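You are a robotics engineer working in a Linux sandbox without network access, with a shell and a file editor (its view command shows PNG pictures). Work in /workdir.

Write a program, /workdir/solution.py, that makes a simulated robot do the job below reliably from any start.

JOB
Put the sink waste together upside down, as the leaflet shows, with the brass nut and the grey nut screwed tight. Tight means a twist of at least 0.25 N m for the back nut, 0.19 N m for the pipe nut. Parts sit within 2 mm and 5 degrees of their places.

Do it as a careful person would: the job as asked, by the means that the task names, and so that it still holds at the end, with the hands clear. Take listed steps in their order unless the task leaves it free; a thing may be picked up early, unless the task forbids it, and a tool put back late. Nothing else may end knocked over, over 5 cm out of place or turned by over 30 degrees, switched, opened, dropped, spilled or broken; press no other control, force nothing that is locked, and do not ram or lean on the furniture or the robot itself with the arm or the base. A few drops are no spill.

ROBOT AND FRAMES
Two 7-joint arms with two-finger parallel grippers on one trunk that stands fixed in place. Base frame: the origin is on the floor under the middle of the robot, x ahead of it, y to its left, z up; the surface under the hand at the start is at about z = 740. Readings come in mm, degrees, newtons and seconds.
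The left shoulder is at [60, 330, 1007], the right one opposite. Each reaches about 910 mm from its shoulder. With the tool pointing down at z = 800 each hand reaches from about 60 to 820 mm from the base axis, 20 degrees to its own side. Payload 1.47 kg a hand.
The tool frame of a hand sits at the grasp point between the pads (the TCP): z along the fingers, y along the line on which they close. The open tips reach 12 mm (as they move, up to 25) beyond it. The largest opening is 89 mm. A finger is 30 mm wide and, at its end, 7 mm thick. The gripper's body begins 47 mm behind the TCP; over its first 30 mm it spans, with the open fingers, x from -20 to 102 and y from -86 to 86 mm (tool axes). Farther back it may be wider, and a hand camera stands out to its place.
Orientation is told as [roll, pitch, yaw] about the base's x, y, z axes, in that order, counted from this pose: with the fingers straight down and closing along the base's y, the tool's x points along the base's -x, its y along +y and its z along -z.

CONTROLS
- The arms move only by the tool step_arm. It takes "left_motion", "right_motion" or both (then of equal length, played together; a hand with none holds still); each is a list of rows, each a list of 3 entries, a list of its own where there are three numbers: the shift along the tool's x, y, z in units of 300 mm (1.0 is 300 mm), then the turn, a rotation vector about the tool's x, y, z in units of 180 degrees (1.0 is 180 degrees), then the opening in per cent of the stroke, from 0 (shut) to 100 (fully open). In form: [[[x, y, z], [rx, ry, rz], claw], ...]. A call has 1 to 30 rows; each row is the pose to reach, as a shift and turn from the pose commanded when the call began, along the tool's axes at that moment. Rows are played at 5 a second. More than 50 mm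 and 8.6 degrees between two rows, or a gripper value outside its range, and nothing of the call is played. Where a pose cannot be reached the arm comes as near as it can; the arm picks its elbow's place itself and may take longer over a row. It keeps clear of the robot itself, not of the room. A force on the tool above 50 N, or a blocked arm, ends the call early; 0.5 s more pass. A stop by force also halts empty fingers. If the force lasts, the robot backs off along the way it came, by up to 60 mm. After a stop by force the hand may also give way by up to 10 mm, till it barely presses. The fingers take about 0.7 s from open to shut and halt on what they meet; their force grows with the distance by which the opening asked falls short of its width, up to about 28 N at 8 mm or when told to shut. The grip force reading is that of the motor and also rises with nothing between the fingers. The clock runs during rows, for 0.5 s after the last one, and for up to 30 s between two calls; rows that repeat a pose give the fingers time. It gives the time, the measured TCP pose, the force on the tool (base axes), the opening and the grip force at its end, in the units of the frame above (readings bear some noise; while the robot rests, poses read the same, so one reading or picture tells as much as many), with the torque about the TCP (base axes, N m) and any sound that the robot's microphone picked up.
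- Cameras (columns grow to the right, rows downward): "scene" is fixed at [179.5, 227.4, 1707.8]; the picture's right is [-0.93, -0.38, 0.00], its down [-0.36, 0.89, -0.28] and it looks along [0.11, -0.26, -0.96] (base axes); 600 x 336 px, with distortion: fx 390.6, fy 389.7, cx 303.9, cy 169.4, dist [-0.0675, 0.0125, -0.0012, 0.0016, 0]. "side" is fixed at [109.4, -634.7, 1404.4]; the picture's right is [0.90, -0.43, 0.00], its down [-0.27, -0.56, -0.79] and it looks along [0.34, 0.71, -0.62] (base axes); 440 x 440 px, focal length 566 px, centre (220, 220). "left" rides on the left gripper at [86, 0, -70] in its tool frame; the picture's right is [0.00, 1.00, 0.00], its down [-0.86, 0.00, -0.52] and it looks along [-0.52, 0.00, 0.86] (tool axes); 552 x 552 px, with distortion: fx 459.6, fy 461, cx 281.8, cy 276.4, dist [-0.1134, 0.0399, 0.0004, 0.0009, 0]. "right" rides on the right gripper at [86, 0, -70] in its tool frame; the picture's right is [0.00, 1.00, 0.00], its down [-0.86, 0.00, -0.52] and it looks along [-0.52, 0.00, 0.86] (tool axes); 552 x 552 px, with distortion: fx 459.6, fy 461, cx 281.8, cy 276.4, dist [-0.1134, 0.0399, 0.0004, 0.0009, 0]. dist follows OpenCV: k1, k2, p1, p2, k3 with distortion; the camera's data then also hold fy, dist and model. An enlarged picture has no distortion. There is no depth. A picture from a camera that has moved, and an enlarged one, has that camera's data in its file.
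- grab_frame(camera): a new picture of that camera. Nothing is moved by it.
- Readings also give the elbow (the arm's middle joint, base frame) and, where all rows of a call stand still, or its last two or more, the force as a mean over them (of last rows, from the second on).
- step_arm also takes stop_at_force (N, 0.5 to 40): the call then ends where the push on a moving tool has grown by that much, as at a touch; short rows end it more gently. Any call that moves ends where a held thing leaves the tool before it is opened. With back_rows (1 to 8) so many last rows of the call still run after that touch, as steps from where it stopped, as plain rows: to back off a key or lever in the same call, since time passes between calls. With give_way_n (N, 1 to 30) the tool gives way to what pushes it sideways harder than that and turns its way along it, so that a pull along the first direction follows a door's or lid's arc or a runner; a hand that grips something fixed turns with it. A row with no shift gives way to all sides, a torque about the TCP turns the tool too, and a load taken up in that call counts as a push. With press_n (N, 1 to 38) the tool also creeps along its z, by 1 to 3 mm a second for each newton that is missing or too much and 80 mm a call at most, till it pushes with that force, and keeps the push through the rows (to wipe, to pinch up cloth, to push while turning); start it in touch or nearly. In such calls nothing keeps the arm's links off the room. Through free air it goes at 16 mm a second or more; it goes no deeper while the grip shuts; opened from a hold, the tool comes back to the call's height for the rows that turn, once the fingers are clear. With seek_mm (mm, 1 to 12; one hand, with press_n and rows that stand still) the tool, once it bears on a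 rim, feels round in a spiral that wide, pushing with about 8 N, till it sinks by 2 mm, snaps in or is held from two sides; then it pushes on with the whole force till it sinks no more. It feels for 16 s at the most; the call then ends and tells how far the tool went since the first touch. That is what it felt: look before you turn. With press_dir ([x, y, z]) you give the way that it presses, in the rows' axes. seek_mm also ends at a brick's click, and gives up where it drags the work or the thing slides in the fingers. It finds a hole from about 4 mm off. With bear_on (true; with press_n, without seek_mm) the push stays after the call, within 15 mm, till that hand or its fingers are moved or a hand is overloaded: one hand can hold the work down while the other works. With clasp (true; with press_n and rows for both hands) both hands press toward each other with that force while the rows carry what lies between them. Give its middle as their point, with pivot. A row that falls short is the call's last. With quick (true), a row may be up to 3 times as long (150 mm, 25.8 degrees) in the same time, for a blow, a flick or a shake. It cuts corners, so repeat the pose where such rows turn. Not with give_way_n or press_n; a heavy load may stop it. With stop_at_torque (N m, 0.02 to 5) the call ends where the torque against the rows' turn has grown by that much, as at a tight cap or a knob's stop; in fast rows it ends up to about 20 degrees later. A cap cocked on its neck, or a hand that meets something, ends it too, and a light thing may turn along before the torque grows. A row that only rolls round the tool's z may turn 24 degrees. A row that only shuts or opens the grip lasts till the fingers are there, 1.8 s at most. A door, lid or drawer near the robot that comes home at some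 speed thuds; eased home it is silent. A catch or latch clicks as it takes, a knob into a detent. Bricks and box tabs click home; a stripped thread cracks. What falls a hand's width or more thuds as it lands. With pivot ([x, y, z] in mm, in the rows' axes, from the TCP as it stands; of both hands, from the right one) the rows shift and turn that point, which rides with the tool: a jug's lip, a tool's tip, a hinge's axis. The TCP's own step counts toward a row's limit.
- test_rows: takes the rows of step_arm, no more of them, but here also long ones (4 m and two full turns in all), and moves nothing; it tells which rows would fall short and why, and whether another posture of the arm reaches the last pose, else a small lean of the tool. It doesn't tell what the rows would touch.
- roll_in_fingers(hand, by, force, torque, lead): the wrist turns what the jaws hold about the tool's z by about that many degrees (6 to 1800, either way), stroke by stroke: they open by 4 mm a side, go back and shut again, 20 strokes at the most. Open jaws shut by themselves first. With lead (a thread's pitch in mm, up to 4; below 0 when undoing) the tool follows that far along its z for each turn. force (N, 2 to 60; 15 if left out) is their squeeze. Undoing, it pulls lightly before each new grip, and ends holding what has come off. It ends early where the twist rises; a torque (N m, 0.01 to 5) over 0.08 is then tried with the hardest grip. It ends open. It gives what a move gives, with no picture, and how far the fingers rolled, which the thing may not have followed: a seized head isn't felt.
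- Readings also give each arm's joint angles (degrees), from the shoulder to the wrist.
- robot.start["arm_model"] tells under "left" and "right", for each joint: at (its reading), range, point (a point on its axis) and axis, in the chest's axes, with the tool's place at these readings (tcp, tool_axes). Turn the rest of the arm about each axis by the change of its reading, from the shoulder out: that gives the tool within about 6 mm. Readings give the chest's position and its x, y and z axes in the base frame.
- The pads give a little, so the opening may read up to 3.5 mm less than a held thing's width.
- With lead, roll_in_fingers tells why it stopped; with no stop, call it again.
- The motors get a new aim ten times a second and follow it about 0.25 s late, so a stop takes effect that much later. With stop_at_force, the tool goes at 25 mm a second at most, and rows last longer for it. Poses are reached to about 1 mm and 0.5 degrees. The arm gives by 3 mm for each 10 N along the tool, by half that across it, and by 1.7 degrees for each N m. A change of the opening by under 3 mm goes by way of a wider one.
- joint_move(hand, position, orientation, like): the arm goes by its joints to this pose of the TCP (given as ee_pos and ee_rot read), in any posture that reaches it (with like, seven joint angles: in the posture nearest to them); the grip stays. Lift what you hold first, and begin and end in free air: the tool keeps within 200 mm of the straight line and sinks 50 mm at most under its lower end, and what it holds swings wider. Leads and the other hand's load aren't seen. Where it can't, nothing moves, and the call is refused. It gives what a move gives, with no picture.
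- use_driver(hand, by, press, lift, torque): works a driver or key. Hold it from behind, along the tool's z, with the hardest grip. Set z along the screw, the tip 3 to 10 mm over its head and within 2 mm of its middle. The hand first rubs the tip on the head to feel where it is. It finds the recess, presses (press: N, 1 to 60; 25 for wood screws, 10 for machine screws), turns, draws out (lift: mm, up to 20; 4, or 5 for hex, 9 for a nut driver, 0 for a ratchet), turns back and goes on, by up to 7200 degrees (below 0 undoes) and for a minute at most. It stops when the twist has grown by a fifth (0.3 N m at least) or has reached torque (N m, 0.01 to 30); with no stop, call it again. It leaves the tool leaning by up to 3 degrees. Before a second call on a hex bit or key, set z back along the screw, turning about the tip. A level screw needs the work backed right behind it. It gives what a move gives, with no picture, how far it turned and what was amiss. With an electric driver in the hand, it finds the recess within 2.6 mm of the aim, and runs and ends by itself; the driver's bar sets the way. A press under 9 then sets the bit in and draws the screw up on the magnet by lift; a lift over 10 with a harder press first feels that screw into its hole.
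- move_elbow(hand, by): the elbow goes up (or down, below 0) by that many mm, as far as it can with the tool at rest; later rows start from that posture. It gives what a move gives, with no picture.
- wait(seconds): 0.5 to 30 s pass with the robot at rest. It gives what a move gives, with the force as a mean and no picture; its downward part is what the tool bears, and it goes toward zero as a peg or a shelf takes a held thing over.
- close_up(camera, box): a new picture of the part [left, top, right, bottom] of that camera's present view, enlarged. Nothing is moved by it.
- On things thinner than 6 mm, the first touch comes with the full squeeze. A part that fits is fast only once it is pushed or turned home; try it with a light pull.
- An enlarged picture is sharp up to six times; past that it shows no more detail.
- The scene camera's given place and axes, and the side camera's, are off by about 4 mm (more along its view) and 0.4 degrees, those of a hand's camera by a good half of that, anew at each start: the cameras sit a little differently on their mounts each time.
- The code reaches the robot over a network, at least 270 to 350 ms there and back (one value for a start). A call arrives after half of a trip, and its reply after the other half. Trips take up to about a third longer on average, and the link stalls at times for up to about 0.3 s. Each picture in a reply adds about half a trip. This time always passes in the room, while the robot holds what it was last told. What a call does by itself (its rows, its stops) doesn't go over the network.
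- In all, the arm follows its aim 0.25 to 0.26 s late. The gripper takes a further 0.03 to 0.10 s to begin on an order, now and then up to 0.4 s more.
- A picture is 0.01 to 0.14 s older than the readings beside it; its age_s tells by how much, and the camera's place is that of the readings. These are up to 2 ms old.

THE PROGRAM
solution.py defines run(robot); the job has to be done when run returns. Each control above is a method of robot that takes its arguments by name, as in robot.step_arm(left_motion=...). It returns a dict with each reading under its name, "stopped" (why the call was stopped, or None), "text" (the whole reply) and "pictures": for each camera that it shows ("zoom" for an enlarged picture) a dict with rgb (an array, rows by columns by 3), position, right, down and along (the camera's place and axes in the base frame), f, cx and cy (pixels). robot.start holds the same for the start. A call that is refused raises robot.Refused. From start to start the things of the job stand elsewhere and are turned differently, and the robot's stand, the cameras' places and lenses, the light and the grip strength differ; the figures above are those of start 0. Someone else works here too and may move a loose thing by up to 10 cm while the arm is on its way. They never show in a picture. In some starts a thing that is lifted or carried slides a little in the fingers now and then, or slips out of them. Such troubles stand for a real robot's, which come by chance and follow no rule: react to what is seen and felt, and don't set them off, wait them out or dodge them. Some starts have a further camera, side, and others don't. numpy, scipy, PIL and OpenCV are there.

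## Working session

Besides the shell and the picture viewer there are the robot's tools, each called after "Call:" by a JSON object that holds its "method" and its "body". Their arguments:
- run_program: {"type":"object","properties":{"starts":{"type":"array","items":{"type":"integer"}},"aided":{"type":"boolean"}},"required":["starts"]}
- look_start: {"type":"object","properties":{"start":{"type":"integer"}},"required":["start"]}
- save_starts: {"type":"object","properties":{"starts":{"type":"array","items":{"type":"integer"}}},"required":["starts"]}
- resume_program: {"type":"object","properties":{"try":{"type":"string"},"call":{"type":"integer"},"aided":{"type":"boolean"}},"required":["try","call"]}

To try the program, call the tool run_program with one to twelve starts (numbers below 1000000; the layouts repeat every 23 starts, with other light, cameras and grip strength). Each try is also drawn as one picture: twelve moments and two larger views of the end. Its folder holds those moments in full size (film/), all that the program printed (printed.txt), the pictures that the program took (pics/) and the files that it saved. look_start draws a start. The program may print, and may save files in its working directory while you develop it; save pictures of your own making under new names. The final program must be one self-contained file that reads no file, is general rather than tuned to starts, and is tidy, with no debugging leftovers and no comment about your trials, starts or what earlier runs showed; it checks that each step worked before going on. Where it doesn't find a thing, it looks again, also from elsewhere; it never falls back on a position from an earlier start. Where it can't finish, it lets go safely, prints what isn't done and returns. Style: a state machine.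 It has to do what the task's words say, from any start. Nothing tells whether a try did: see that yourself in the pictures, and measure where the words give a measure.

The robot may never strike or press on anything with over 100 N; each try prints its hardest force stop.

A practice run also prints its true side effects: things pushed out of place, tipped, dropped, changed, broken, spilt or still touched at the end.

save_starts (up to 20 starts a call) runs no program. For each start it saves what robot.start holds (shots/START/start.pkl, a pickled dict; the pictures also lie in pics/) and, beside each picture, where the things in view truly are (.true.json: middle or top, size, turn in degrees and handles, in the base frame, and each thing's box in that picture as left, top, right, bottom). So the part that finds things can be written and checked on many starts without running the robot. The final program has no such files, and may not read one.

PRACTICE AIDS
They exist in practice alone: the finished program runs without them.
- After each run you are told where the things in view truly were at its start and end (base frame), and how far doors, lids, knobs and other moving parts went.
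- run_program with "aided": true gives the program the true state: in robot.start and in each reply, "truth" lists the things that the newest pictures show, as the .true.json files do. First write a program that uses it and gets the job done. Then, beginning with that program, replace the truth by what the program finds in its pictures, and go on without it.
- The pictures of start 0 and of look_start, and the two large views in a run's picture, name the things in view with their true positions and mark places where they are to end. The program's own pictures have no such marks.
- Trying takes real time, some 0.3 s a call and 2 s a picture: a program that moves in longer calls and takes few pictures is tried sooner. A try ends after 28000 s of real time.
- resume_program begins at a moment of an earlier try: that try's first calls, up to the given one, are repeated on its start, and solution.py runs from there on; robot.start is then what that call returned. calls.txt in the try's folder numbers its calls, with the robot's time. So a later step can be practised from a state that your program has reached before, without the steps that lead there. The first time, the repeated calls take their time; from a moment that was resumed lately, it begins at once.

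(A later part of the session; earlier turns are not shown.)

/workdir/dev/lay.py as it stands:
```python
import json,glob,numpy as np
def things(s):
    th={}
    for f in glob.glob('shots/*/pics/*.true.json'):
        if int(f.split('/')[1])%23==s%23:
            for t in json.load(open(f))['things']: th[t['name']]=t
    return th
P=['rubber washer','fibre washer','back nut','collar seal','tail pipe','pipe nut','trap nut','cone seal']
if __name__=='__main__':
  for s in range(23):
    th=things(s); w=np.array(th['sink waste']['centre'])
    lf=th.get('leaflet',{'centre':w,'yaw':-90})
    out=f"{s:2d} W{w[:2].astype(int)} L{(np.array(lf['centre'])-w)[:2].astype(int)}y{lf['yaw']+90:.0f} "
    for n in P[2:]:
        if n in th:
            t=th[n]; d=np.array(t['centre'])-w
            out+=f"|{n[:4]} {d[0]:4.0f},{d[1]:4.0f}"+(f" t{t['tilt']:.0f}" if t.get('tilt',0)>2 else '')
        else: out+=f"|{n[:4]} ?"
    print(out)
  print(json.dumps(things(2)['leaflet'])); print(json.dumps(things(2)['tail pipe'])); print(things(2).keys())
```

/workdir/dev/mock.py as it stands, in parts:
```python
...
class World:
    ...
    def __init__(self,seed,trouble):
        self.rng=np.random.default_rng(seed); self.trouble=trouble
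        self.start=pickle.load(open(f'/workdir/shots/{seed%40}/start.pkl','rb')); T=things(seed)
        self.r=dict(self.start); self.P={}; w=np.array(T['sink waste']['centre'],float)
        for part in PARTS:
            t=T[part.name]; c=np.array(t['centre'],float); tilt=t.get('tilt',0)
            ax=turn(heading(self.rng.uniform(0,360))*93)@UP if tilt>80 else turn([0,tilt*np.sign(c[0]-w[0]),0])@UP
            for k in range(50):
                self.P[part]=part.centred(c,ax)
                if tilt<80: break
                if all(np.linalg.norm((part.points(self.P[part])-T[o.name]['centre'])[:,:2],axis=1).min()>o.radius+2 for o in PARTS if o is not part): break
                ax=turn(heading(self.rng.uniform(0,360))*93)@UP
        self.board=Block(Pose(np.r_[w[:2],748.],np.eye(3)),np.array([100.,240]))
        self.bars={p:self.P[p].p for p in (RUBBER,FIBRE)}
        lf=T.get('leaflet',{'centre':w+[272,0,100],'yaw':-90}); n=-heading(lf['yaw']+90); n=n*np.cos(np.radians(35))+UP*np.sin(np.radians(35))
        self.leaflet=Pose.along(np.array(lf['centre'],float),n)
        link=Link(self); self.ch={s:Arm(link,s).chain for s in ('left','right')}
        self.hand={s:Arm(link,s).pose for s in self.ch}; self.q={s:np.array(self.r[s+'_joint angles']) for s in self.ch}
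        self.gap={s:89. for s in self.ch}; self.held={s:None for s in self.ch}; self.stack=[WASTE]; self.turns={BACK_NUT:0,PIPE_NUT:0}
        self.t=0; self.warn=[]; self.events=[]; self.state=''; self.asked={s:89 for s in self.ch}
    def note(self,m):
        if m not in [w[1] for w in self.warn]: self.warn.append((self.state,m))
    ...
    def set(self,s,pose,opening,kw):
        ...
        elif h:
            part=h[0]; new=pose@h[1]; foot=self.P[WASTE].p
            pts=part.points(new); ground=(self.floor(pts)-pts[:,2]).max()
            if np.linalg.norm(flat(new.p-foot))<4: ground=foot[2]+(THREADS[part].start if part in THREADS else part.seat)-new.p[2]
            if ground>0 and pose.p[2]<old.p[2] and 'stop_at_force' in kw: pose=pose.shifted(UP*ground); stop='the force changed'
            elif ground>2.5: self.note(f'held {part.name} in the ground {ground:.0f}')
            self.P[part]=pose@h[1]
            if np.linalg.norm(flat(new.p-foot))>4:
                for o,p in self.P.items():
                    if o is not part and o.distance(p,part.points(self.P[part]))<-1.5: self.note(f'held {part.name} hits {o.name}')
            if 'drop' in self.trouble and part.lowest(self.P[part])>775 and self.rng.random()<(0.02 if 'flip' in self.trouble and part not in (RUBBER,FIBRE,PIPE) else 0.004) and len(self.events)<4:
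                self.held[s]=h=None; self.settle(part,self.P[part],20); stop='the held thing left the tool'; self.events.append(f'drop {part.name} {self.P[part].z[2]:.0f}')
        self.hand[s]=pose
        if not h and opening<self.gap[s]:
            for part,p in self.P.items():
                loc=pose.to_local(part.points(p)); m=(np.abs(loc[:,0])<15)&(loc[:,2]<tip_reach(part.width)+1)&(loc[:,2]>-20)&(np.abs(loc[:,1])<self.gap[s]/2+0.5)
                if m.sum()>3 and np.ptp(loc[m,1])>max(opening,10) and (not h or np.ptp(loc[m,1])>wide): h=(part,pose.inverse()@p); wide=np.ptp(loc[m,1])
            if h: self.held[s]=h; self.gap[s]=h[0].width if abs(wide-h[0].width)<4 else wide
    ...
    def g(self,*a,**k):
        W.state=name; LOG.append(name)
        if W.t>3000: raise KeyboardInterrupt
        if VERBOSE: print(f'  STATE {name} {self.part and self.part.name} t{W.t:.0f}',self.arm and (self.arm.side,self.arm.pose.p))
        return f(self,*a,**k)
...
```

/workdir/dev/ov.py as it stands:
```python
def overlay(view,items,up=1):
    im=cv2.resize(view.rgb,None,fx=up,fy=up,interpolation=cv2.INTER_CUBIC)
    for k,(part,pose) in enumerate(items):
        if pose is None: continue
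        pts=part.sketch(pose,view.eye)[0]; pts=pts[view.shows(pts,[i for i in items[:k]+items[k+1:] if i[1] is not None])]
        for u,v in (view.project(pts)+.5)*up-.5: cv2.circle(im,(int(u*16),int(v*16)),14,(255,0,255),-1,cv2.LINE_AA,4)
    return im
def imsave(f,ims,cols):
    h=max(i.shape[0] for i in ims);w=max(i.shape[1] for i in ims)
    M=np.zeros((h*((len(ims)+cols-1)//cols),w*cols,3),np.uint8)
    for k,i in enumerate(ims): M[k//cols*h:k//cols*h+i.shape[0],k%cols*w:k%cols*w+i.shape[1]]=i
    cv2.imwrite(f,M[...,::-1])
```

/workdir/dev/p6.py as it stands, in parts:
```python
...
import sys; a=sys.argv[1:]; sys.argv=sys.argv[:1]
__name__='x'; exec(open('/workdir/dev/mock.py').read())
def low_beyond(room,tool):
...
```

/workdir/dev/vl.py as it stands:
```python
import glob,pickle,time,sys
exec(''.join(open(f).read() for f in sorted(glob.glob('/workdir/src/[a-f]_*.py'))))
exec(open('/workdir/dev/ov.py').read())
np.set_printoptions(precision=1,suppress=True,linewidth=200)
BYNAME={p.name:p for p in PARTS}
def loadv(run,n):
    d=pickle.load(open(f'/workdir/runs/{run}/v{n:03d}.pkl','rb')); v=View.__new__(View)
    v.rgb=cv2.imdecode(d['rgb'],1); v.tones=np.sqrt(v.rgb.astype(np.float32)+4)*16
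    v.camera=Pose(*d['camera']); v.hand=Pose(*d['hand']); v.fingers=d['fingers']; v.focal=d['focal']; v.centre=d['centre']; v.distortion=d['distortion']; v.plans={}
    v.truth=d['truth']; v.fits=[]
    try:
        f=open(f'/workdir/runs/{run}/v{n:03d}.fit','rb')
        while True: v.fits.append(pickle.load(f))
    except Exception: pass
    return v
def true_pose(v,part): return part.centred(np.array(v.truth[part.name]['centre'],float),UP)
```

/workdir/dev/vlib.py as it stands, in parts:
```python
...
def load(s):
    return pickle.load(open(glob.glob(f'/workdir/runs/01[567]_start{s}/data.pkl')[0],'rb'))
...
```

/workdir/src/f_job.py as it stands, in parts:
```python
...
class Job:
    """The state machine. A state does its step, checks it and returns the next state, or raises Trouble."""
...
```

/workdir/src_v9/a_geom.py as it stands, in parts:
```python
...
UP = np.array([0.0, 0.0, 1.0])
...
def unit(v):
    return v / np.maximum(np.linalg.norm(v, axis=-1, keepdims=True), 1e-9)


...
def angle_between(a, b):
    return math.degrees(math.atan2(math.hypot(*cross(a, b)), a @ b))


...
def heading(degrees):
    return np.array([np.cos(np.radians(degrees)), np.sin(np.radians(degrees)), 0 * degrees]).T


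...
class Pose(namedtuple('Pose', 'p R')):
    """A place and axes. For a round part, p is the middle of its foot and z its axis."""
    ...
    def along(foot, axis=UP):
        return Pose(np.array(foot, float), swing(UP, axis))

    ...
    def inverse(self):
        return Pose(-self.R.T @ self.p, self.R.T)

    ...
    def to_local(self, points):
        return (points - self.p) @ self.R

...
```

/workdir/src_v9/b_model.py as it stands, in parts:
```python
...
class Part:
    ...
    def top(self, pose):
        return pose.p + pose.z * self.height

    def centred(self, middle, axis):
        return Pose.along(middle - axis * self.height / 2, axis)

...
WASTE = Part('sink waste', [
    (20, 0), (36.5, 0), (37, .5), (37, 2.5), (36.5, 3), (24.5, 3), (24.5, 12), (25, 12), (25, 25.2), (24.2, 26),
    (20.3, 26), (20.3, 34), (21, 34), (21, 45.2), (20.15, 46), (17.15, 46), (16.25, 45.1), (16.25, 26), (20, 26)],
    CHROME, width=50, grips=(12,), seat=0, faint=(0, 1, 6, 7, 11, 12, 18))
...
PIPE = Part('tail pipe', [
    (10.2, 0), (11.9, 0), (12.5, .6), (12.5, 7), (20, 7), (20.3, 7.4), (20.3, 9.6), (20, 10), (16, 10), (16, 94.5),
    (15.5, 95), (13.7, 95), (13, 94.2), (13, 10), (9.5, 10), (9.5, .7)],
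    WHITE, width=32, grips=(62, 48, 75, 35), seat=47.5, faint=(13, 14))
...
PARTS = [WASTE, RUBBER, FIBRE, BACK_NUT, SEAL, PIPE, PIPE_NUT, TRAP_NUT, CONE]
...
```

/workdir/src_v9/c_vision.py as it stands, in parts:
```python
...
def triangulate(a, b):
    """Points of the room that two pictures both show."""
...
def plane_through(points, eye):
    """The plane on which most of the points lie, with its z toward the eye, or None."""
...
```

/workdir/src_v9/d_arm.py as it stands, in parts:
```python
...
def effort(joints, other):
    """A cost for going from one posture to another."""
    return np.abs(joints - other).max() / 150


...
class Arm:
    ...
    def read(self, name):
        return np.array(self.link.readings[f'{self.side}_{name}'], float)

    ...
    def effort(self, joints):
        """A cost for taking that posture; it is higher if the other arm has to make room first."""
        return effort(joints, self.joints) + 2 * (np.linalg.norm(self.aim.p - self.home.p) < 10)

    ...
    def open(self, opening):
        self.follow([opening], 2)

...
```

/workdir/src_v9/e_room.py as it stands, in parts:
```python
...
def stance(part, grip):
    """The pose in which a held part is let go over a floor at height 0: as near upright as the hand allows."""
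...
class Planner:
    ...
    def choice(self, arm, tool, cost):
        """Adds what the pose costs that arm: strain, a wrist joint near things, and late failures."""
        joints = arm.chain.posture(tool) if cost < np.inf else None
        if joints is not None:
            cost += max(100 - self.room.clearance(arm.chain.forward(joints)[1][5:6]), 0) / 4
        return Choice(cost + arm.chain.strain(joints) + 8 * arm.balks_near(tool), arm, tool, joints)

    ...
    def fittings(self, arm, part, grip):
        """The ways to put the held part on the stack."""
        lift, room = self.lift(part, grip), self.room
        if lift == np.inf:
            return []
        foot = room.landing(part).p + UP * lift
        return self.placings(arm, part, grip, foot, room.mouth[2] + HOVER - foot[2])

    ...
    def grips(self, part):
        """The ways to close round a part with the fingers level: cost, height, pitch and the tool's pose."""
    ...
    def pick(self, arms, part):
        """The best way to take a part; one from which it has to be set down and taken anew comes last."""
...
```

```bash
cd /workdir && grep "L 6" /tmp/p6a.txt; sed -n 41,58p runs/038_start167/printed.txt | cut -c1-160; cat dev/show.py | head -40; cat dev/vlib.py; for r in $(ls -d runs/*_start* | awk -F'start' '$2%23==6'); do echo $r; grep -A6 "STATE grasp tail" $r/printed.txt 2>/dev/null | grep step_ | sed -n 2p | cut -c1-170; done
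```

```text
   6 L 6 lying  foot [380.  40.] at [144. -71.] head  104 cost   4.5 r pitch  60 low 999 direct 0.7 low 999
  29 L 6 lying  foot [380.  40.] at [144. -71.] head  -72 cost   5.0 r pitch  60 low 973 direct 0.8 low 948
  52 L 6 lying  foot [380.  40.] at [144. -71.] head  132 cost   4.4 r pitch  60 low 999 direct 0.7 low 999
  75 L 6 lying  foot [380.  40.] at [144. -71.] head  -13 cost   6.6 r pitch  60 low 999 direct 0.7 low 935
  98 L 6 lying  foot [380.  40.] at [144. -71.] head -110 cost   5.0 r pitch  45 low 870 direct 0.6 low 999
 121 L 6 lying  foot [380.  40.] at [144. -71.] head  138 cost   4.7 r pitch  60 low 999 direct 0.7 low 948
 167 L 6 lying  foot [380.  40.] at [144. -71.] head  -48 cost   5.3 r pitch  60 low 999 direct 0.9 low 935
 144 L 6 lying  foot [380.  40.] at [144. -71.] head -165 cost   5.7 l pitch  60 low 999 direct 2.7 low 999
 213 L 6 lying  foot [380.  40.] at [144. -71.] head  144 cost   4.7 r pitch  60 low 999 direct 1.0 low 961
 190 L 6 lying  foot [380.  40.] at [144. -71.] head  101 cost   4.4 r pitch  60 low 999 direct 0.7 low 999
 259 L 6 lying  foot [380.  40.] at [144. -71.] head  126 cost   4.4 r pitch  60 low 999 direct 0.7 low 999
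 236 L 6 lying  foot [380.  40.] at [144. -71.] head -152 cost   5.7 l pitch  60 low 999 direct 2.8 low 999
 305 L 6 lying  foot [380.  40.] at [144. -71.] head  167 cost   5.5 r pitch  60 low 999 direct 0.7 low 962
 282 L 6 lying  foot [380.  40.] at [144. -71.] head  135 cost   4.7 r pitch  60 low 999 direct 0.7 low 948
 351 L 6 lying  foot [380.  40.] at [144. -71.] head  143 cost   4.7 r pitch  60 low 999 direct 0.8 low 954
 328 L 6 lying  foot [380.  40.] at [144. -71.] head -116 cost   5.7 r pitch  45 low 881 direct 0.6 low 999
 397 L 6 lying  foot [380.  40.] at [144. -71.] head   64 cost   6.4 l pitch  60 low 999 direct 2.8 low 935
 374 L 6 lying  foot [380.  40.] at [144. -71.] head  -47 cost   5.2 r pitch  60 low 999 direct 0.8 low 935
 443 L 6 lying  foot [380.  40.] at [144. -71.] head  -66 cost   5.4 r pitch  60 low 999 direct 0.8 low 948
 420 L 6 lying  foot [380.  40.] at [144. -71.] head -170 cost   5.9 l pitch  45 low 999 direct 2.6 low 999
STATE find_leaflet None t57.1 cpu4
      l joint0 t62.7 [370.7, -15.6, 960.0] [0.2, -21.9, 14.8] F [-0.1, -0.3, 0.4] T [-0.01, -0.02, -0.01] g 88.7 0.0 q [58, -5, -1, 127, -26, 53, -93]   
      l step_5 t65.1 [370.7, 96.1, 961.2] [0.1, -21.9, 15.0] F [-0.6, 1.2, -0.8] T [0.02, 0.0, -0.01] g 88.7 0.0 q [50, -22, -4, 144, -27, 51, -102]   
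STATE survey None t65.1 cpu5
      l joint0 t68.0 [329.1, 241.7, 973.6] [0.0, 30.9, 60.0] F [0.4, -0.2, 0.4] T [0.01, -0.02, 0.01] g 88.7 0.1 q [-1, -25, -1, 142, 25, 82, -130]   
    SEE v18 fibre washer 0.80 [336.  224.8 758.2] tilt 1.5 
    SEE v19 back nut 0.73 [263.   54.7 752. ] tilt 8.8 
    SEE v20 collar seal 0.79 [434.4 139.7 754.3] tilt 0.8 
      l step_6 t76.0 [449.8, 246.8, 973.5] [0.2, 31.1, 90.1] F [0.1, -0.3, 0.0] T [0.0, -0.05, -0.03] g 88.7 0.0 q [-4, -13, 0, 133, 34, 66, -109]   
    SEE v22 rubber washer 0.76 [431.  224.5 757.9] tilt 0.9 
      l step_7 t82.5 [468.4, 70.7, 973.1] [0.0, 31.0, 59.9] F [0.5, -0.2, 0.0] T [0.01, 0.04, 0.0] g 88.7 0.0 q [8, 6, 11, 112, 31, 71, -113]   
    SEE v24 pipe nut 0.77 [306.8 -72.8 761.9] tilt 0.1 
    SEE v25 tail pipe 0.79 [523.3 -30.4 759.8] tilt 92.3 
      l step_6 t89.5 [340.6, 58.6, 972.2] [-0.1, 31.0, 29.8] F [-0.1, -0.1, -0.3] T [0.0, 0.04, -0.01] g 88.7 0.1 q [12, -4, 15, 122, 27, 80, -131]   
    SEE v27 cone seal 0.86 [ 311.  -176.5  755.1] tilt 0.2 
      l step_7 t93.7 [342.5, -112.7, 974.1] [-0.1, 31.1, 29.8] F [0.0, 0.1, -0.1] T [-0.02, -0.01, 0.0] g 88.7 0.0 q [23, 16, 24, 99, 24, 73, -111]   
    SEE v29 trap nut 0.75 [ 393.6 -157.   759.6] tilt 0.8 
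      l step_6 t97.3 [470.2, -100.3, 973.2] [0.1, 31.1, 60.2] F [0.5, 0.0, -0.2] T [0.03, 0.01, 0.03] g 88.7 0.1 q [20, 21, 18, 94, 27, 63, -94]   
import sys
exec(open('/workdir/dev/vl.py').read())
ims=[]
for a in sys.argv[2:]:
    run,n=a.split(':'); v=loadv(run,int(n))
    items=[(BYNAME[f[0]],Pose(*f[1])) for f in v.fits if f[1] is not None]
    raw=v.rgb.copy(); im=raw.copy()
    for part,pose in items:
        pts=part.sketch(pose,v.eye)[0]; pts=pts[v.shows(pts)]
        for x,y in v.project(pts): cv2.circle(im,(int(round(x)),int(round(y))),1,(0,255,0),-1)
    both=np.vstack([cv2.resize(raw,(480,480),interpolation=cv2.INTER_AREA),cv2.resize(im,(480,480),interpolation=cv2.INTER_AREA)])
    cv2.putText(both,a,(5,20),0,0.6,(255,255,0),2); ims.append(both)
cv2.imwrite(sys.argv[1],np.hstack(ims)[...,::-1])
import pickle,glob,sys,time,os
src=''.join(open(f).read() for f in sorted(glob.glob('/workdir/src/[a-c]_*.py')))
exec(src)
ID=Pose(np.zeros(3),np.eye(3))
def load(s):
    return pickle.load(open(glob.glob(f'/workdir/runs/01[567]_start{s}/data.pkl')[0],'rb'))
def mkview(e,mount=ID): return View(e['pic'],Pose(*e['pose']),float(e['gap']),mount)
BY={p.name:p for p in PARTS}
def overlay(view,items,up=2,fingers=False):
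    im=cv2.resize(view.rgb,None,fx=up,fy=up,interpolation=cv2.INTER_CUBIC)
    for k,(part,pose) in enumerate(items):
        pts,_=part.sketch(pose,view.eye)[:2]; pts=pts[view.shows(pts,items[:k]+items[k+1:])]
        for u,v in (view.project(pts)+.5)*up-.5: cv2.circle(im,(int(u*16),int(v*16)),14,(255,0,255),-1,cv2.LINE_AA,4)
    if fingers:
        for lo,hi in view.fingers:
            c=np.array([[x,y,z] for x in (lo[0],hi[0]) for y in (lo[1],hi[1]) for z in (lo[2],hi[2])])
            if view.camera.to_local(view.hand.to_world(c))[:,2].min()<5: continue
            h=cv2.convexHull((view.project(view.hand.to_world(c))*up).astype(np.int32)); cv2.polylines(im,[h],True,(255,255,0))
    return im
def imsave(f,ims,cols):
    h=max(i.shape[0] for i in ims);w=max(i.shape[1] for i in ims)
    M=np.zeros((h*((len(ims)+cols-1)//cols),w*cols,3),np.uint8)
    for k,i in enumerate(ims): M[k//cols*h:k//cols*h+i.shape[0],k%cols*w:k%cols*w+i.shape[1]]=i
    cv2.imwrite(f,M[...,::-1])
runs/016_start52
runs/027_start75
      r step_11 t540.4 [530.9, -30.0, 773.7] [-0.1, 17.0, -7.1] F [0.3, 0.2, 0.2] T [0.0, 0.04, 0.0] g 48.5 0.0 q [32, 41, -4, 89, 14, 64, -152]   _force=6.00
runs/028_start75
runs/030_start75
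runs/031_start75
runs/033_start98
      r step_11 t486.5 [531.0, -32.3, 772.6] [0.0, 17.2, -6.6] F [-0.5, 0.8, 0.7] T [0.03, -0.03, 0.01] g 48.3 0.1 q [29, 41, -1, 89, 12, 64, -151]   _force=6.00
runs/035_start121
runs/036_start144
      r step_11 t576.7 [532.4, -32.1, 773.8] [-0.1, 12.0, 173.1] F [-0.3, 0.3, 0.0] T [0.01, 0.0, -0.02] g 48.1 0.0 q [38, 28, -5, 116, -11, 26, 51]   _force=6.00
runs/038_start167
      r step_11 t380.6 [533.6, -30.8, 772.7] [-0.1, 11.6, 173.4] F [0.0, -0.5, -0.2] T [0.03, 0.02, 0.04] g 47.8 0.1 q [39, 28, -5, 116, -10, 27, 50]   _force=6.00
```

```bash
cd /workdir && cat dev/vl.py; cat > dev/p7.py <<'E'
import sys; a=sys.argv[1:]; sys.argv=sys.argv[:1]
exec(open('/workdir/dev/vl.py').read())
np.set_printoptions(precision=2,suppress=True)
out={}
for run in ('038_start167','036_start144','035_start121','033_start98'):
  for n in range(13,19):
    try: va,vb=loadv(run,n),loadv(run,n+1)
    except Exception as e: continue
    if abs(angle_between(va.hand.z,-UP)-22)<1 and abs(angle_between(vb.hand.z,-UP)-22)<1:
        pts=triangulate(va,vb); foot=np.array([380,40,748.]); pts=pts[(pts[:,2]>770)&(np.linalg.norm(pts-foot,axis=1)>120)]
        pl=plane_through(pts,va.eye); print(run,n,pl.p,pl.z,pl.to_local(np.array([524,-30,760.]))[2]); out[run]=tuple(pl)
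pickle.dump(out,open('/tmp/leaf6.pkl','wb'))
E
python dev/p7.py; grep -n "STATE\|step_\|joint" runs/035_start121/printed.txt | sed -n '/approach tail/,/insert tail/p' | cut -c1-170
```

```text
import glob,pickle,time,sys
exec(''.join(open(f).read() for f in sorted(glob.glob('/workdir/src/[a-f]_*.py'))))
exec(open('/workdir/dev/ov.py').read())
np.set_printoptions(precision=1,suppress=True,linewidth=200)
BYNAME={p.name:p for p in PARTS}
def loadv(run,n):
    d=pickle.load(open(f'/workdir/runs/{run}/v{n:03d}.pkl','rb')); v=View.__new__(View)
    v.rgb=cv2.imdecode(d['rgb'],1); v.tones=np.sqrt(v.rgb.astype(np.float32)+4)*16
    v.camera=Pose(*d['camera']); v.hand=Pose(*d['hand']); v.fingers=d['fingers']; v.focal=d['focal']; v.centre=d['centre']; v.distortion=d['distortion']; v.plans={}
    v.truth=d['truth']; v.fits=[]
    try:
        f=open(f'/workdir/runs/{run}/v{n:03d}.fit','rb')
        while True: v.fits.append(pickle.load(f))
    except Exception: pass
    return v
def true_pose(v,part): return part.centred(np.array(v.truth[part.name]['centre'],float),UP)
038_start167 15 [625.81  80.78 852.26] [-0.86 -0.12  0.5 ] 54.32976100790104
036_start144 15 [622.47  74.85 846.54] [-0.86 -0.11  0.5 ] 53.69445639809873
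035_start121 15 [623.74  87.81 854.14] [-0.86 -0.11  0.5 ] 51.89077405973196
033_start98 15 [624.73  82.64 851.37] [-0.86 -0.12  0.5 ] 53.618646542239546
```

```bash
cd /workdir && grep -n "STATE\|step_\|joint\|EXP" runs/036_start144/printed.txt | sed -n '/approach tail/,/insert tail/p' | cut -c1-170 | head -30
python - <<'E'
s=open('dev/mock.py').read()
s=s.replace("np.radians(35))+UP*np.sin(np.radians(35))","np.radians(30))+UP*np.sin(np.radians(30))").replace("Pose.along(np.array(lf['centre'],float),n)","Pose.along(np.array(lf['centre'],float)+18.5*n,n)")
s=s.replace("""        for o,p in self.P.items():
            if not(h and o is h[0]) and""","""        if ((np.abs(pts[:,1]-self.board.top.p[1])>265)&(pts[:,2]<795)&(pts[:,0]>self.board.top.p[0]-150)).any(): self.note(f'{s} hand in the tray or cloth')
        for o,p in self.P.items():
            if not(h and o is h[0]) and""")
open('dev/mock.py','w').write(s)
E
cat > dev/p8.py <<'E'
import sys; a=sys.argv[1:]; sys.argv=sys.argv[:1]
__name__='x'; exec(open('/workdir/dev/mock.py').read())
W=World(6,'')
for p in PARTS[1:5]: W.P[p]=Pose.along(W.P[WASTE].p+UP*p.seat); W.stack.append(p)
W.P[PIPE]=PIPE.centred(np.array([524.1,-30.7,759.8]),unit(heading(-6.2)-UP*np.tan(np.radians(3.2))))
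job=Job(W); room=job.room; room.board,room.leaflet,room.bars=W.board,Pose(*pickle.load(open('/tmp/leaf6.pkl','rb'))['038_start167']),W.bars; room.stack=list(W.stack); room.poses=dict(W.P)
job.arms[0].aim=job.arms[0].home; pl=job.plan
for cost,height,pitch,tool in sorted(pl.grips(PIPE),key=lambda g:g[0]):
    if cost==np.inf: break
    grip=PIPE.grip(height,0,pitch)
    print(f'{cost:.1f} h{height} p{pitch} true {angle_between((room.poses[PIPE].inverse()@tool).z,-UP):.0f}',tool.z,[(arm.side,round(pl.choice(arm,tool,cost).cost,1),round(min([f.cost+effort(f.joints,pl.choice(arm,tool,0).joints) for f in pl.fittings(arm,PIPE,grip)] if pl.choice(arm,tool,0).joints is not None else [],default=np.inf),1)) for arm in job.arms],'detour',15+angle_between(stance(PIPE,grip).z,UP))
ch=pl.pick(job.arms,PIPE); print(ch.cost,ch.tool.z)
E
python dev/p8.py
```

```text
265:STATE approach tail pipe t556.2 cpu118
266:      r step_4 t559.5 [372.3, 42.0, 921.2] [0.0, 0.0, -0.2] F [0.34, 0.18, 0.26] T [-0.01, 0.02, 0.0] g 89.0 0.0 q [49, 5, 0, 118, 0, 56, -129]   
267:      r joint0 t563.8 [511.5, -27.8, 921.8] [0.0, -2.5, 173.7] F [-0.9, 0.4, 0.5] T [-0.02, 0.01, -0.01] g 89.0 0.0 q [32, 17, 0, 101, 1, 62, 38]   
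268:      r step_5 t566.0 [510.6, -27.7, 870.1] [0.0, -2.5, 173.8] F [0.2, 0.1, 0.0] T [0.01, -0.02, -0.01] g 48.1 0.0 q [32, 21, 0, 105, 1, 55, 38]   
269:      r step_3 t568.7 [510.3, -27.6, 829.0] [0.0, -2.5, 173.8] F [-0.9, 0.4, 0.1] T [0.06, -0.01, -0.01] g 48.1 0.1 q [32, 24, 0, 107, 1, 49, 38]   _force=10.00
271:STATE approach tail pipe t568.7 cpu119
272:      r step_3 t571.3 [534.4, -31.3, 830.9] [-0.2, 12.1, 173.6] F [0.0, -0.2, -0.1] T [-0.03, -0.02, -0.02] g 48.1 0.0 q [38, 21, -4, 115, -10, 34, 49]   
274:STATE grasp tail pipe t571.3 cpu120
275:      r step_4 t573.7 [532.9, -30.7, 815.3] [0.4, 11.6, 173.7] F [0.8, 0.7, -0.1] T [0.02, 0.0, 0.01] g 48.1 0.0 q [38, 23, -4, 115, -11, 33, 49]   
276:      r step_11 t576.7 [532.4, -32.1, 773.8] [-0.1, 12.0, 173.1] F [-0.3, 0.3, 0.0] T [0.01, 0.0, -0.02] g 48.1 0.0 q [38, 28, -5, 116, -11, 26, 51]   _force=6.00
277:      r step_3 t578.3 [532.6, -31.8, 774.3] [-0.2, 12.1, 173.1] F [-0.24, -0.2, 0.33] T [-0.01, -0.02, 0.02] g 31.4 28.1 q [38, 28, -5, 116, -11, 26, 51]   
278:STATE align tail pipe t578.3 cpu120
279:STATE set_down tail pipe t578.3 cpu120
280:      r step_17 t583.0 [484.6, -45.5, 832.7] [-40.7, 3.1, -126.0] F [-0.1, 0.0, -0.2] T [0.01, 0.0, 0.0] g 31.4 27.7 q [1, 34, 21, 99, 24, 71, -46]   
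281:EXP DROP tail pipe row 16 of 30 height 52
282:      r step_2 t584.4 [484.7, -45.5, 832.7] [-40.7, 3.1, -125.5] F [-0.08, -0.14, -0.03] T [-0.02, 0.02, 0.0] g 48.5 0.1 q [1, 35, 21, 98, 23, 71, -46]   
283:      r step_2 t586.0 [484.7, -45.5, 832.7] [-40.7, 3.1, -125.5] F [0.2, 0.21, 0.12] T [0.02, -0.02, 0.01] g 0.3 20.7 q [1, 35, 21, 98, 23, 71, -46]   
285:STATE recover tail pipe t586.0 cpu121
286:      r step_3 t587.8 [484.7, -45.5, 832.7] [-40.7, 3.1, -125.5] F [-0.01, 0.33, 0.08] T [0.0, -0.02, 0.04] g 47.7 0.0 q [1, 35, 21, 98, 23, 71, -46]   
287:STATE find_stack tail pipe t587.8 cpu121
288:      r step_6 t590.0 [485.7, -44.8, 944.2] [-40.6, 3.1, -125.5] F [0.09, 0.18, 0.4] T [-0.02, -0.02, -0.02] g 47.7 0.0 q [0, 26, 23, 92, 25, 84, -40]   
289:      r joint0 t591.9 [374.9, 12.0, 974.3] [0.0, 31.0, -90.2] F [0.2, 0.5, 0.9] T [0.0, 0.01, 0.02] g 47.7 0.0 q [38, -13, 1, 137, 37, 41, -75]   
290:      r step_4 t593.9 [375.1, 12.3, 974.1] [-0.1, 31.0, -90.3] F [0.12, 0.11, -0.06] T [0.0, -0.03, -0.01] g 88.9 0.0 q [38, -12, 1, 137, 37, 41, -75]   
292:STATE check tail pipe t593.9 cpu122
293:      r step_5 t597.3 [383.7, 74.7, 968.9] [0.1, 0.0, -90.0] F [0.8, -0.3, 0.2] T [-0.05, 0.02, 0.0] g 88.9 0.1 q [40, 9, 11, 105, -2, 65, -37]   
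295:STATE find_part tail pipe t597.3 cpu122
296:      r step_9 t600.8 [456.4, -124.1, 965.5] [0.1, 31.0, -90.0] F [-0.6, 0.2, -0.3] T [-0.01, 0.01, 0.01] g 88.9 0.1 q [25, -9, -9, 133, 35, 53, -95]   
300:STATE approach tail pipe t600.8 cpu139
301:      r joint0 t622.9 [299.7, -520.3, 1080.8] [0.0, 0.2, 179.9] F [-0.9, -1.1, -0.3] T [0.0, 0.01, 0.01] g 88.9 0.2 q [-37, -33, 0, 128, 0, 84, -37]   
302:      l joint0 t625.9 [451.1, 13.3, 925.1] [-0.3, 47.4, 45.1] F [0.2, -0.1, -0.3] T [0.0, 0.04, 0.02] g 88.7 0.0 q [19, 22, 1, 102, 42, 81, -130]   
5.6 h62 p105 true 105 [ 0.2 -0.  -1. ] [('left', np.float64(6.1), inf), ('right', np.float64(6.4), inf)] detour 31.0
6.0 h48 p105 true 105 [ 0.2 -0.  -1. ] [('left', np.float64(6.7), inf), ('right', np.float64(6.9), inf)] detour 31.0
7.0 h35 p105 true 105 [ 0.2 -0.  -1. ] [('left', np.float64(7.8), inf), ('right', np.float64(8.0), inf)] detour 39.0
38.047224653402694 [ 0.2 -0.  -1. ]
```

```bash
cd /workdir && grep -n "range(-[0-9]*, 1[0-9][0-9]\|range(-[0-9]*, [0-9][0-9], 15" src_v*/*.py | cut -c1-170; for r in 033_start98 027_start75; do grep -n "STATE\|step_\|joint\|SEE\|Setb" runs/$r/printed.txt | sed -n '/approach tail/,/approach pipe nut/p' | cut -c1-190 | head -40; done
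```

```text
src_v1/e_room.py:178:        pitches = range(-105, 106, 15) if part is PIPE else (0, 10, -10, 20, -20, 30, -30, 45, -45)
src_v2/e_room.py:193:        pitches = range(-105, 106, 15) if part is PIPE else (0, 10, -10, 20, -20, 30, -30, 45, -45)
src_v3/e_room.py:193:        pitches = range(-105, 106, 15) if part is PIPE else (0, 10, -10, 20, -20, 30, -30, 45, -45)
src_v4/e_room.py:198:        pitches = range(-105, 106, 15) if part is PIPE else (0, 10, -10, 20, -20, 30, -30, 45, -45)
src_v5/e_room.py:198:        pitches = range(-105, 106, 15) if part is PIPE else (0, 10, -10, 20, -20, 30, -30, 45, -45)
src_v6/e_room.py:218:        pitches = range(-60, 106, 15) if part is PIPE else (0, 10, -10, 20, -20, 30, -30, 45, -45)
src_v7/e_room.py:237:            pitches = range(-60, 106, 15)
src_v8/e_room.py:242:            pitches = range(-60, 106, 15)
src_v9/e_room.py:245:            pitches = range(-60, 106, 15)
220:STATE approach tail pipe t471.6 cpu93
221:      r step_12 t478.3 [530.0, -30.6, 873.3] [0.1, 17.5, -6.2] F [0.5, -0.9, 0.5] T [-0.01, -0.01, 0.01] g 48.3 0.1 q [30, 33, -3, 84, 11, 76, -150]   
222:      r step_3 t481.1 [529.6, -29.2, 829.5] [0.1, 17.5, -6.2] F [-0.3, 0.0, 0.8] T [0.01, 0.0, 0.0] g 48.3 0.1 q [30, 36, -2, 87, 12, 71, -150]   _force=10.00
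223:    SEE v54 tail pipe 0.75 [523.5 -30.7 759.2] tilt 92.3 err [-0.5 -0.7  1.2] tilt 93
224:STATE grasp tail pipe t481.1 cpu95
225:      r step_4 t483.4 [531.0, -32.1, 816.6] [0.0, 17.2, -6.6] F [-0.3, 1.3, 0.1] T [0.0, -0.04, -0.02] g 48.3 0.1 q [30, 37, -2, 88, 11, 69, -150]   
226:      r step_11 t486.5 [531.0, -32.3, 772.6] [0.0, 17.2, -6.6] F [-0.5, 0.8, 0.7] T [0.03, -0.03, 0.01] g 48.3 0.1 q [29, 41, -1, 89, 12, 64, -151]   _force=6.00
227:      r step_3 t488.1 [531.1, -32.4, 772.9] [0.0, 17.2, -6.6] F [-0.09, 0.14, 0.18] T [0.01, -0.04, 0.0] g 31.2 28.1 q [29, 41, -1, 89, 12, 64, -151]   
228:STATE align tail pipe t488.1 cpu95
229:      r step_19 t493.2 [376.3, 51.1, 891.6] [0.9, -74.8, -67.5] F [-0.8, 0.6, -0.3] T [-0.01, 0.02, 0.01] g 31.2 27.7 q [85, 55, -22, 71, -33, 110, -45]   
230:      r step_2 t494.8 [376.4, 51.1, 877.3] [-0.5, -75.0, -66.1] F [-0.1, 0.7, -0.3] T [0.0, 0.03, -0.06] g 31.2 27.5 q [85, 57, -21, 70, -33, 109, -45]   _force=10.00
231:    SEE v55 tail pipe 0.61 [383.3  35.9 871.6] tilt 1.0 err [ 1.3 -1.1  0.6] tilt 1
232:    SEE v55 tail pipe 0.67 [382.6  37.  870.7] tilt 0.3 err [ 0.6  0.  -0.3] tilt 1
233:    SEE v55 collar seal 0.80 [382.9  38.1 795.5] tilt 0.0 err [-0.1  0.1  1.5] tilt 0
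234:STATE insert tail pipe t494.8 cpu97
235:      r step_4 t498.1 [376.4, 52.2, 860.5] [0.7, -75.4, -67.3] F [-0.1, 0.4, -0.5] T [0.01, 0.04, 0.0] g 31.2 27.6 q [84, 59, -21, 69, -32, 109, -43]   
236:      r step_7 t500.4 [376.8, 52.6, 850.3] [1.2, -74.8, -67.8] F [-0.5, 0.7, 2.9] T [-0.09, 0.01, 0.0] g 31.2 28.1 q [84, 60, -21, 69, -32, 108, -43]   _force=12.00
237:      r step_3 t502.0 [376.7, 52.3, 848.6] [1.2, -74.8, -67.8] F [0.2, -0.11, 0.53] T [0.01, 0.0, 0.0] g 47.7 0.0 q [84, 60, -21, 69, -32, 108, -43]   
238:STATE check tail pipe t502.0 cpu97
239:      r step_9 t504.8 [376.9, 51.4, 1032.3] [1.2, -74.8, -67.8] F [0.29, -0.28, 0.11] T [0.0, 0.01, 0.0] g 47.7 0.2 q [87, 46, -25, 66, -39, 119, -57]   
240:      r joint0 t506.9 [399.3, 67.0, 970.2] [0.1, -0.2, -119.9] F [0.4, 0.1, -0.5] T [-0.04, -0.03, 0.0] g 47.7 0.0 q [48, 10, 1, 104, 0, 66, -10]   
241:      r step_4 t509.0 [399.4, 66.9, 970.0] [0.1, -0.2, -119.8] F [-0.16, 0.14, -0.08] T [0.0, -0.01, 0.02] g 88.9 0.0 q [48, 10, 1, 104, 0, 66, -10]   
242:    SEE v56 tail pipe 0.81 [382.5  39.  844. ] tilt 0.3 err [-0.5 -0.   1. ] tilt 0
243:STATE approach pipe nut t509.0 cpu98
284:STATE approach tail pipe t525.9 cpu111
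285:      r step_10 t532.0 [529.0, -30.8, 873.6] [-0.1, 17.0, -6.1] F [0.4, -0.2, -0.2] T [0.02, -0.01, 0.0] g 48.5 0.1 q [33, 33, -6, 85, 13, 76, -151]   
286:      r step_3 t534.8 [528.6, -30.8, 829.0] [-0.1, 17.0, -6.1] F [-0.2, 0.5, 0.8] T [0.01, 0.02, 0.04] g 48.5 0.1 q [33, 36, -6, 88, 13, 70, -152]   _force=10.00
287:    SEE v65 tail pipe 0.76 [523.6 -29.9 759.1] tilt 92.0 err [-1.4  0.1  1.1] tilt 93
288:STATE grasp tail pipe t534.8 cpu113
289:      r step_4 t537.4 [531.5, -32.0, 815.2] [-0.1, 17.0, -7.1] F [0.5, -0.3, 0.3] T [0.04, 0.02, 0.03] g 48.5 0.1 q [33, 37, -5, 88, 14, 69, -151]   
290:      r step_11 t540.4 [530.9, -30.0, 773.7] [-0.1, 17.0, -7.1] F [0.3, 0.2, 0.2] T [0.0, 0.04, 0.0] g 48.5 0.0 q [32, 41, -4, 89, 14, 64, -152]   _force=6.00
291:      r step_3 t542.2 [531.0, -30.0, 774.0] [-0.1, 16.9, -7.1] F [0.09, 0.17, 0.05] T [-0.01, -0.04, 0.01] g 31.6 27.8 q [32, 41, -4, 89, 14, 64, -152]   
292:STATE align tail pipe t542.2 cpu113
293:      r step_18 t547.2 [411.7, 73.5, 905.7] [-0.5, -75.5, -51.4] F [-0.3, 0.2, -0.1] T [0.0, -0.03, 0.03] g 31.6 28.0 q [90, 51, -27, 80, -41, 96, -51]   
294:      r step_2 t549.5 [411.6, 72.4, 876.0] [-0.8, -75.4, -51.2] F [-0.7, -0.1, -0.1] T [-0.01, 0.0, -0.02] g 31.6 28.0 q [90, 54, -26, 79, -40, 95, -49]   _force=10.00
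295:    SEE v66 tail pipe 0.66 [421.6  58.9 870.5] tilt 1.1 err [ 0.6 -1.1  0.5] tilt 1
296:    SEE v66 collar seal 0.89 [421.2  60.7 794.6] tilt 0.0 err [ 0.2 -0.3  0.6] tilt 0
297:STATE insert tail pipe t549.5 cpu114
298:      r step_4 t552.2 [411.3, 74.2, 859.1] [0.0, -74.3, -51.9] F [0.0, 0.1, 0.7] T [0.0, -0.02, 0.0] g 31.6 27.8 q [89, 55, -25, 79, -39, 93, -48]   
299:      r step_7 t554.3 [412.2, 74.4, 855.0] [-1.5, -74.3, -50.7] F [0.1, 0.0, 0.2] T [-0.02, 0.02, -0.05] g 31.6 28.1 q [88, 56, -25, 78, -39, 94, -48] STOP7 TOUCH  _force=12.00
300:      r step_1 t557.6 [411.1, 76.3, 849.2] [-1.2, -75.9, -51.1] F [-1.58, -1.01, 6.91] T [-0.06, -0.01, 0.0] g 31.6 27.9 q [88, 58, -25, 77, -39, 95, -47] STOP1 it sank and bears again, 
301:      r step_3 t559.2 [411.1, 76.4, 849.2] [-1.1, -75.8, -51.2] F [-0.15, -0.01, 0.11] T [-0.03, 0.0, 0.0] g 47.5 0.0 q [88, 58, -25, 77, -39, 95, -47]   
302:STATE check tail pipe t559.2 cpu114
303:      r step_21 t565.0 [437.3, 88.1, 969.7] [-0.1, 0.1, -120.1] F [-0.05, 0.11, 0.27] T [-0.02, -0.02, 0.02] g 88.8 0.0 q [70, 19, -26, 93, 9, 69, -18]   
304:    SEE v67 tail pipe 0.74 [420.8  63.8 843.7] tilt 0.3 err [-0.2  0.8  0.7] tilt 0
305:STATE approach pipe nut t565.0 cpu115
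```

```bash
cd /workdir && for r in 033_start99 027_start89; do grep -n "STATE\|step_\|joint\|SEE\|Setb\|EXP" runs/$r/printed.txt | sed -n '/approach tail/,/approach pipe nut/p' | cut -c1-215 | grep -v "^[0-9]*: *[rl] joint" | head -48; done
```

```text
205:STATE approach tail pipe t433.7 cpu96
206:      r step_3 t441.1 [421.1, 46.8, 911.3] [0.1, 0.1, -30.1] F [-0.46, -0.38, 0.25] T [0.01, 0.0, 0.0] g 89.0 0.0 q [47, 12, -1, 110, 0, 56, -104]   
209:      l step_5 t449.6 [251.8, -51.8, 870.6] [-0.3, 1.8, -176.8] F [0.2, 0.7, 0.3] T [-0.02, 0.0, 0.02] g 47.5 0.0 q [59, 0, 5, 134, -2, 45, 68]   
210:      l step_3 t452.6 [253.4, -50.6, 824.5] [-0.3, 1.8, -176.8] F [-0.8, 0.6, 0.9] T [-0.01, -0.02, 0.03] g 47.5 0.1 q [58, 5, 5, 137, -3, 37, 69]   _force=10.00
211:    SEE v54 tail pipe 0.70 [268.9 -50.3 757.8] tilt 92.9 err [ 0.9 -0.3 -0.2] tilt 94
212:STATE grasp tail pipe t452.6 cpu102
213:      l step_4 t455.5 [254.2, -51.6, 811.6] [0.2, 3.1, -176.2] F [-0.1, -0.2, 1.3] T [-0.02, 0.0, 0.01] g 47.5 0.1 q [58, 6, 5, 138, -6, 33, 72]   
214:      l step_11 t458.6 [252.8, -51.8, 772.1] [0.0, 2.7, -176.2] F [-0.5, 0.4, -0.2] T [0.01, 0.0, -0.01] g 47.5 0.1 q [59, 12, 4, 138, -7, 27, 74]   _force=6.00
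215:      l step_3 t460.2 [252.9, -51.9, 772.4] [0.0, 2.7, -176.2] F [0.1, -0.15, 0.27] T [0.04, 0.02, 0.02] g 31.2 26.8 q [59, 12, 4, 138, -7, 27, 74]   
216:STATE align tail pipe t460.2 cpu102
217:      l step_24 t466.3 [417.0, 31.7, 896.2] [111.4, -89.8, -77.5] F [-0.5, -0.5, -0.3] T [0.02, -0.02, 0.03] g 31.2 26.9 q [68, 31, 4, 120, -77, 99, -27]   
218:      l step_2 t467.8 [418.7, 32.5, 884.3] [116.0, -89.9, -82.0] F [-0.1, -0.7, -0.6] T [-0.01, 0.01, 0.01] g 31.2 27.0 q [68, 33, 3, 119, -77, 98, -25]   _force=10.00
219:    SEE v55 tail pipe 0.62 [432.7  40.7 869.1] tilt 0.5 err [ 0.7 -0.3  0.1] tilt 1
220:    SEE v55 tail pipe 0.62 [432.1  40.3 868.3] tilt 0.2 err [ 0.1 -0.7 -0.7] tilt 1
221:    SEE v55 collar seal 0.00 None None 
222:    SEE v55 collar seal 0.00 None None 
223:    SEE v55 collar seal 0.00 None None 
224:    SEE v55 collar seal 0.00 None None 
225:    SEE v55 collar seal 0.00 None None 
226:    SEE v55 collar seal 0.00 None None 
227:    SEE v55 collar seal 0.00 None None 
228:    SEE v55 collar seal 0.00 None None 
229:    SEE v55 collar seal 0.00 None None 
230:    SEE v55 collar seal 0.00 None None 
231:    SEE v55 collar seal 0.00 None None 
232:    SEE v55 collar seal 0.00 None None 
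233:    SEE v55 collar seal 0.00 None None 
234:    SEE v55 collar seal 0.00 None None 
235:Setback: the stack is not where it was
236:STATE recover tail pipe t467.8 cpu103
237:STATE find_stack tail pipe t467.8 cpu103
238:      l step_7 t471.5 [417.3, 30.5, 1005.3] [120.2, -89.9, -86.2] F [0.05, 0.08, -0.16] T [-0.02, 0.04, 0.0] g 31.2 27.4 q [68, 16, 4, 122, -78, 101, -39]   
240:    SEE v57 back nut 0.00 None None 
241:    SEE v57 back nut 0.00 None None 
242:    SEE v57 back nut 0.00 None None 
243:    SEE v57 back nut 0.00 None None 
244:    SEE v57 back nut 0.00 None None 
245:    SEE v57 back nut 0.00 None None 
246:    SEE v57 back nut 0.00 None None 
247:    SEE v57 back nut 0.00 None None 
248:    SEE v57 back nut 0.00 None None 
249:    SEE v57 back nut 0.00 None None 
250:    SEE v57 back nut 0.00 None None 
251:    SEE v57 back nut 0.00 None None 
252:    SEE v57 back nut 0.00 None None 
253:    SEE v57 back nut 0.00 None None 
254:      l step_8 t480.2 [381.9, 242.3, 972.3] [0.0, 31.1, 59.7] F [0.1, -0.2, -1.4] T [0.0, -0.04, -0.01] g 31.2 27.3 q [7, -14, -9, 133, 24, 79, -129]   
255:    SEE v59 back nut 0.78 [430.1  41.  770.3] tilt 0.0 err [-0.9  1.   3.3] tilt 0
205:STATE approach tail pipe t433.3 cpu80
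206:      l step_11 t451.0 [606.2, -218.6, 892.5] [-0.4, -30.0, -74.9] F [-0.01, -0.3, -0.16] T [-0.01, 0.03, -0.01] g 48.0 0.1 q [39, 50, 3, 64, 20, 41, 133]   
207:    SEE v52 tail pipe 0.81 [ 608.3 -227.8  795.2] tilt 0.4 err [0.3 0.2 0.2] tilt 0
208:STATE grasp tail pipe t451.0 cpu93
209:      l step_4 t453.5 [605.5, -218.1, 877.5] [0.1, -30.2, -75.1] F [0.1, 1.0, -0.4] T [0.02, -0.03, 0.04] g 48.0 0.2 q [39, 50, 4, 66, 20, 38, 132]   
210:      l step_12 t456.8 [604.9, -218.6, 830.9] [0.4, -29.8, -75.2] F [0.9, -0.1, 0.4] T [-0.01, 0.02, 0.0] g 48.0 0.0 q [39, 54, 4, 67, 21, 34, 131]   _force=6.00
211:      l step_3 t458.6 [605.0, -218.6, 831.3] [0.4, -29.8, -75.3] F [-0.09, 0.04, -0.04] T [0.01, 0.01, 0.01] g 31.6 27.9 q [39, 54, 4, 67, 21, 34, 131]   
212:STATE align tail pipe t458.6 cpu93
213:      l step_10 t461.9 [537.4, -84.8, 905.5] [0.0, -29.9, -90.1] F [-0.3, -0.1, -0.1] T [0.01, 0.0, -0.01] g 31.6 27.3 q [24, 24, 12, 102, 30, 39, 103]   
214:    SEE v53 tail pipe 0.80 [537.6 -95.8 868.9] tilt 1.9 err [ 0.6 -0.8 -1.1] tilt 0
215:    SEE v53 collar seal 0.78 [538.7 -78.7 794.3] tilt 0.0 err [0.7 0.3 0.3] tilt 0
216:STATE insert tail pipe t461.9 cpu94
217:      l step_5 t464.7 [538.8, -66.3, 889.4] [0.9, -31.6, -90.4] F [0.1, -0.1, -0.3] T [0.04, 0.01, 0.02] g 31.6 28.0 q [21, 24, 14, 106, 34, 36, 97]   
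218:      l step_7 t466.9 [538.6, -66.7, 883.9] [1.0, -31.7, -90.4] F [-3.5, 3.4, 8.0] T [0.03, 0.14, -0.05] g 31.6 27.7 q [21, 24, 14, 106, 35, 35, 96]   _force=12.00
219:Setback: the tail pipe sticks on its way down
220:STATE recover tail pipe t466.9 cpu94
221:STATE find_stack tail pipe t466.9 cpu94
222:      l step_17 t471.5 [500.1, -81.5, 974.3] [0.1, 31.1, 180.0] F [-0.1, 0.4, -0.6] T [-0.01, 0.04, 0.0] g 31.6 27.6 q [41, 12, 8, 108, -37, 44, 73]   
223:    SEE v55 back nut 0.00 None None 
224:    SEE v55 back nut 0.00 None None 
225:    SEE v55 back nut 0.00 None None 
226:    SEE v55 back nut 0.00 None None 
227:    SEE v55 back nut 0.00 None None 
228:    SEE v55 back nut 0.00 None None 
229:    SEE v55 back nut 0.00 None None 
230:    SEE v56 back nut 0.00 None None 
231:    SEE v56 back nut 0.00 None None 
232:    SEE v56 back nut 0.00 None None 
233:    SEE v56 back nut 0.00 None None 
234:    SEE v56 back nut 0.00 None None 
235:    SEE v56 back nut 0.00 None None 
236:    SEE v56 back nut 0.00 None None 
237:      l step_7 t476.7 [429.6, 77.6, 973.1] [-0.1, 31.2, -149.9] F [1.0, 0.3, -0.8] T [0.0, -0.06, -0.03] g 31.6 27.7 q [40, -9, 6, 131, -36, 56, 96]   
238:    SEE v58 back nut 0.75 [539.2 -79.1 767.9] tilt 0.0 err [ 0.2 -0.1  0.9] tilt 0
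239:STATE align tail pipe t476.7 cpu96
240:      l step_10 t481.6 [545.8, -67.3, 906.4] [0.5, -31.6, -120.2] F [-0.1, -0.8, -0.9] T [0.0, -0.04, 0.02] g 31.6 27.2 q [23, 33, 7, 84, 30, 64, 75]   
241:    SEE v59 tail pipe 0.80 [540.2 -77.7 870.2] tilt 0.2 err [ 0.2 -0.7 -0.8] tilt 2
242:    SEE v59 collar seal 0.78 [538.6 -79.  794.5] tilt 0.0 err [0.6 0.  0.5] tilt 0
243:STATE insert tail pipe t481.6 cpu97
244:      l step_4 t484.1 [543.8, -68.4, 887.6] [0.6, -32.0, -120.3] F [1.1, -0.3, -0.3] T [0.02, 0.01, 0.05] g 31.6 28.2 q [23, 34, 7, 86, 31, 62, 73]   
245:      l step_7 t486.4 [545.1, -69.7, 883.9] [0.3, -31.6, -120.3] F [-3.3, 4.5, 8.9] T [0.09, 0.21, -0.04] g 31.6 28.2 q [24, 35, 7, 85, 31, 62, 74]   _force=12.00
246:Setback: the tail pipe sticks on its way down
247:STATE recover tail pipe t486.4 cpu97
248:STATE find_stack tail pipe t486.4 cpu97
249:      l step_12 t490.0 [501.5, -102.5, 974.2] [0.2, 31.1, -149.9] F [0.0, 0.1, -0.5] T [0.0, 0.02, -0.03] g 31.6 27.8 q [59, 25, -5, 86, -31, 67, 96]   
250:    SEE v61 back nut 0.00 None None 
251:    SEE v61 back nut 0.00 None None 
252:    SEE v61 back nut 0.00 None None 
```

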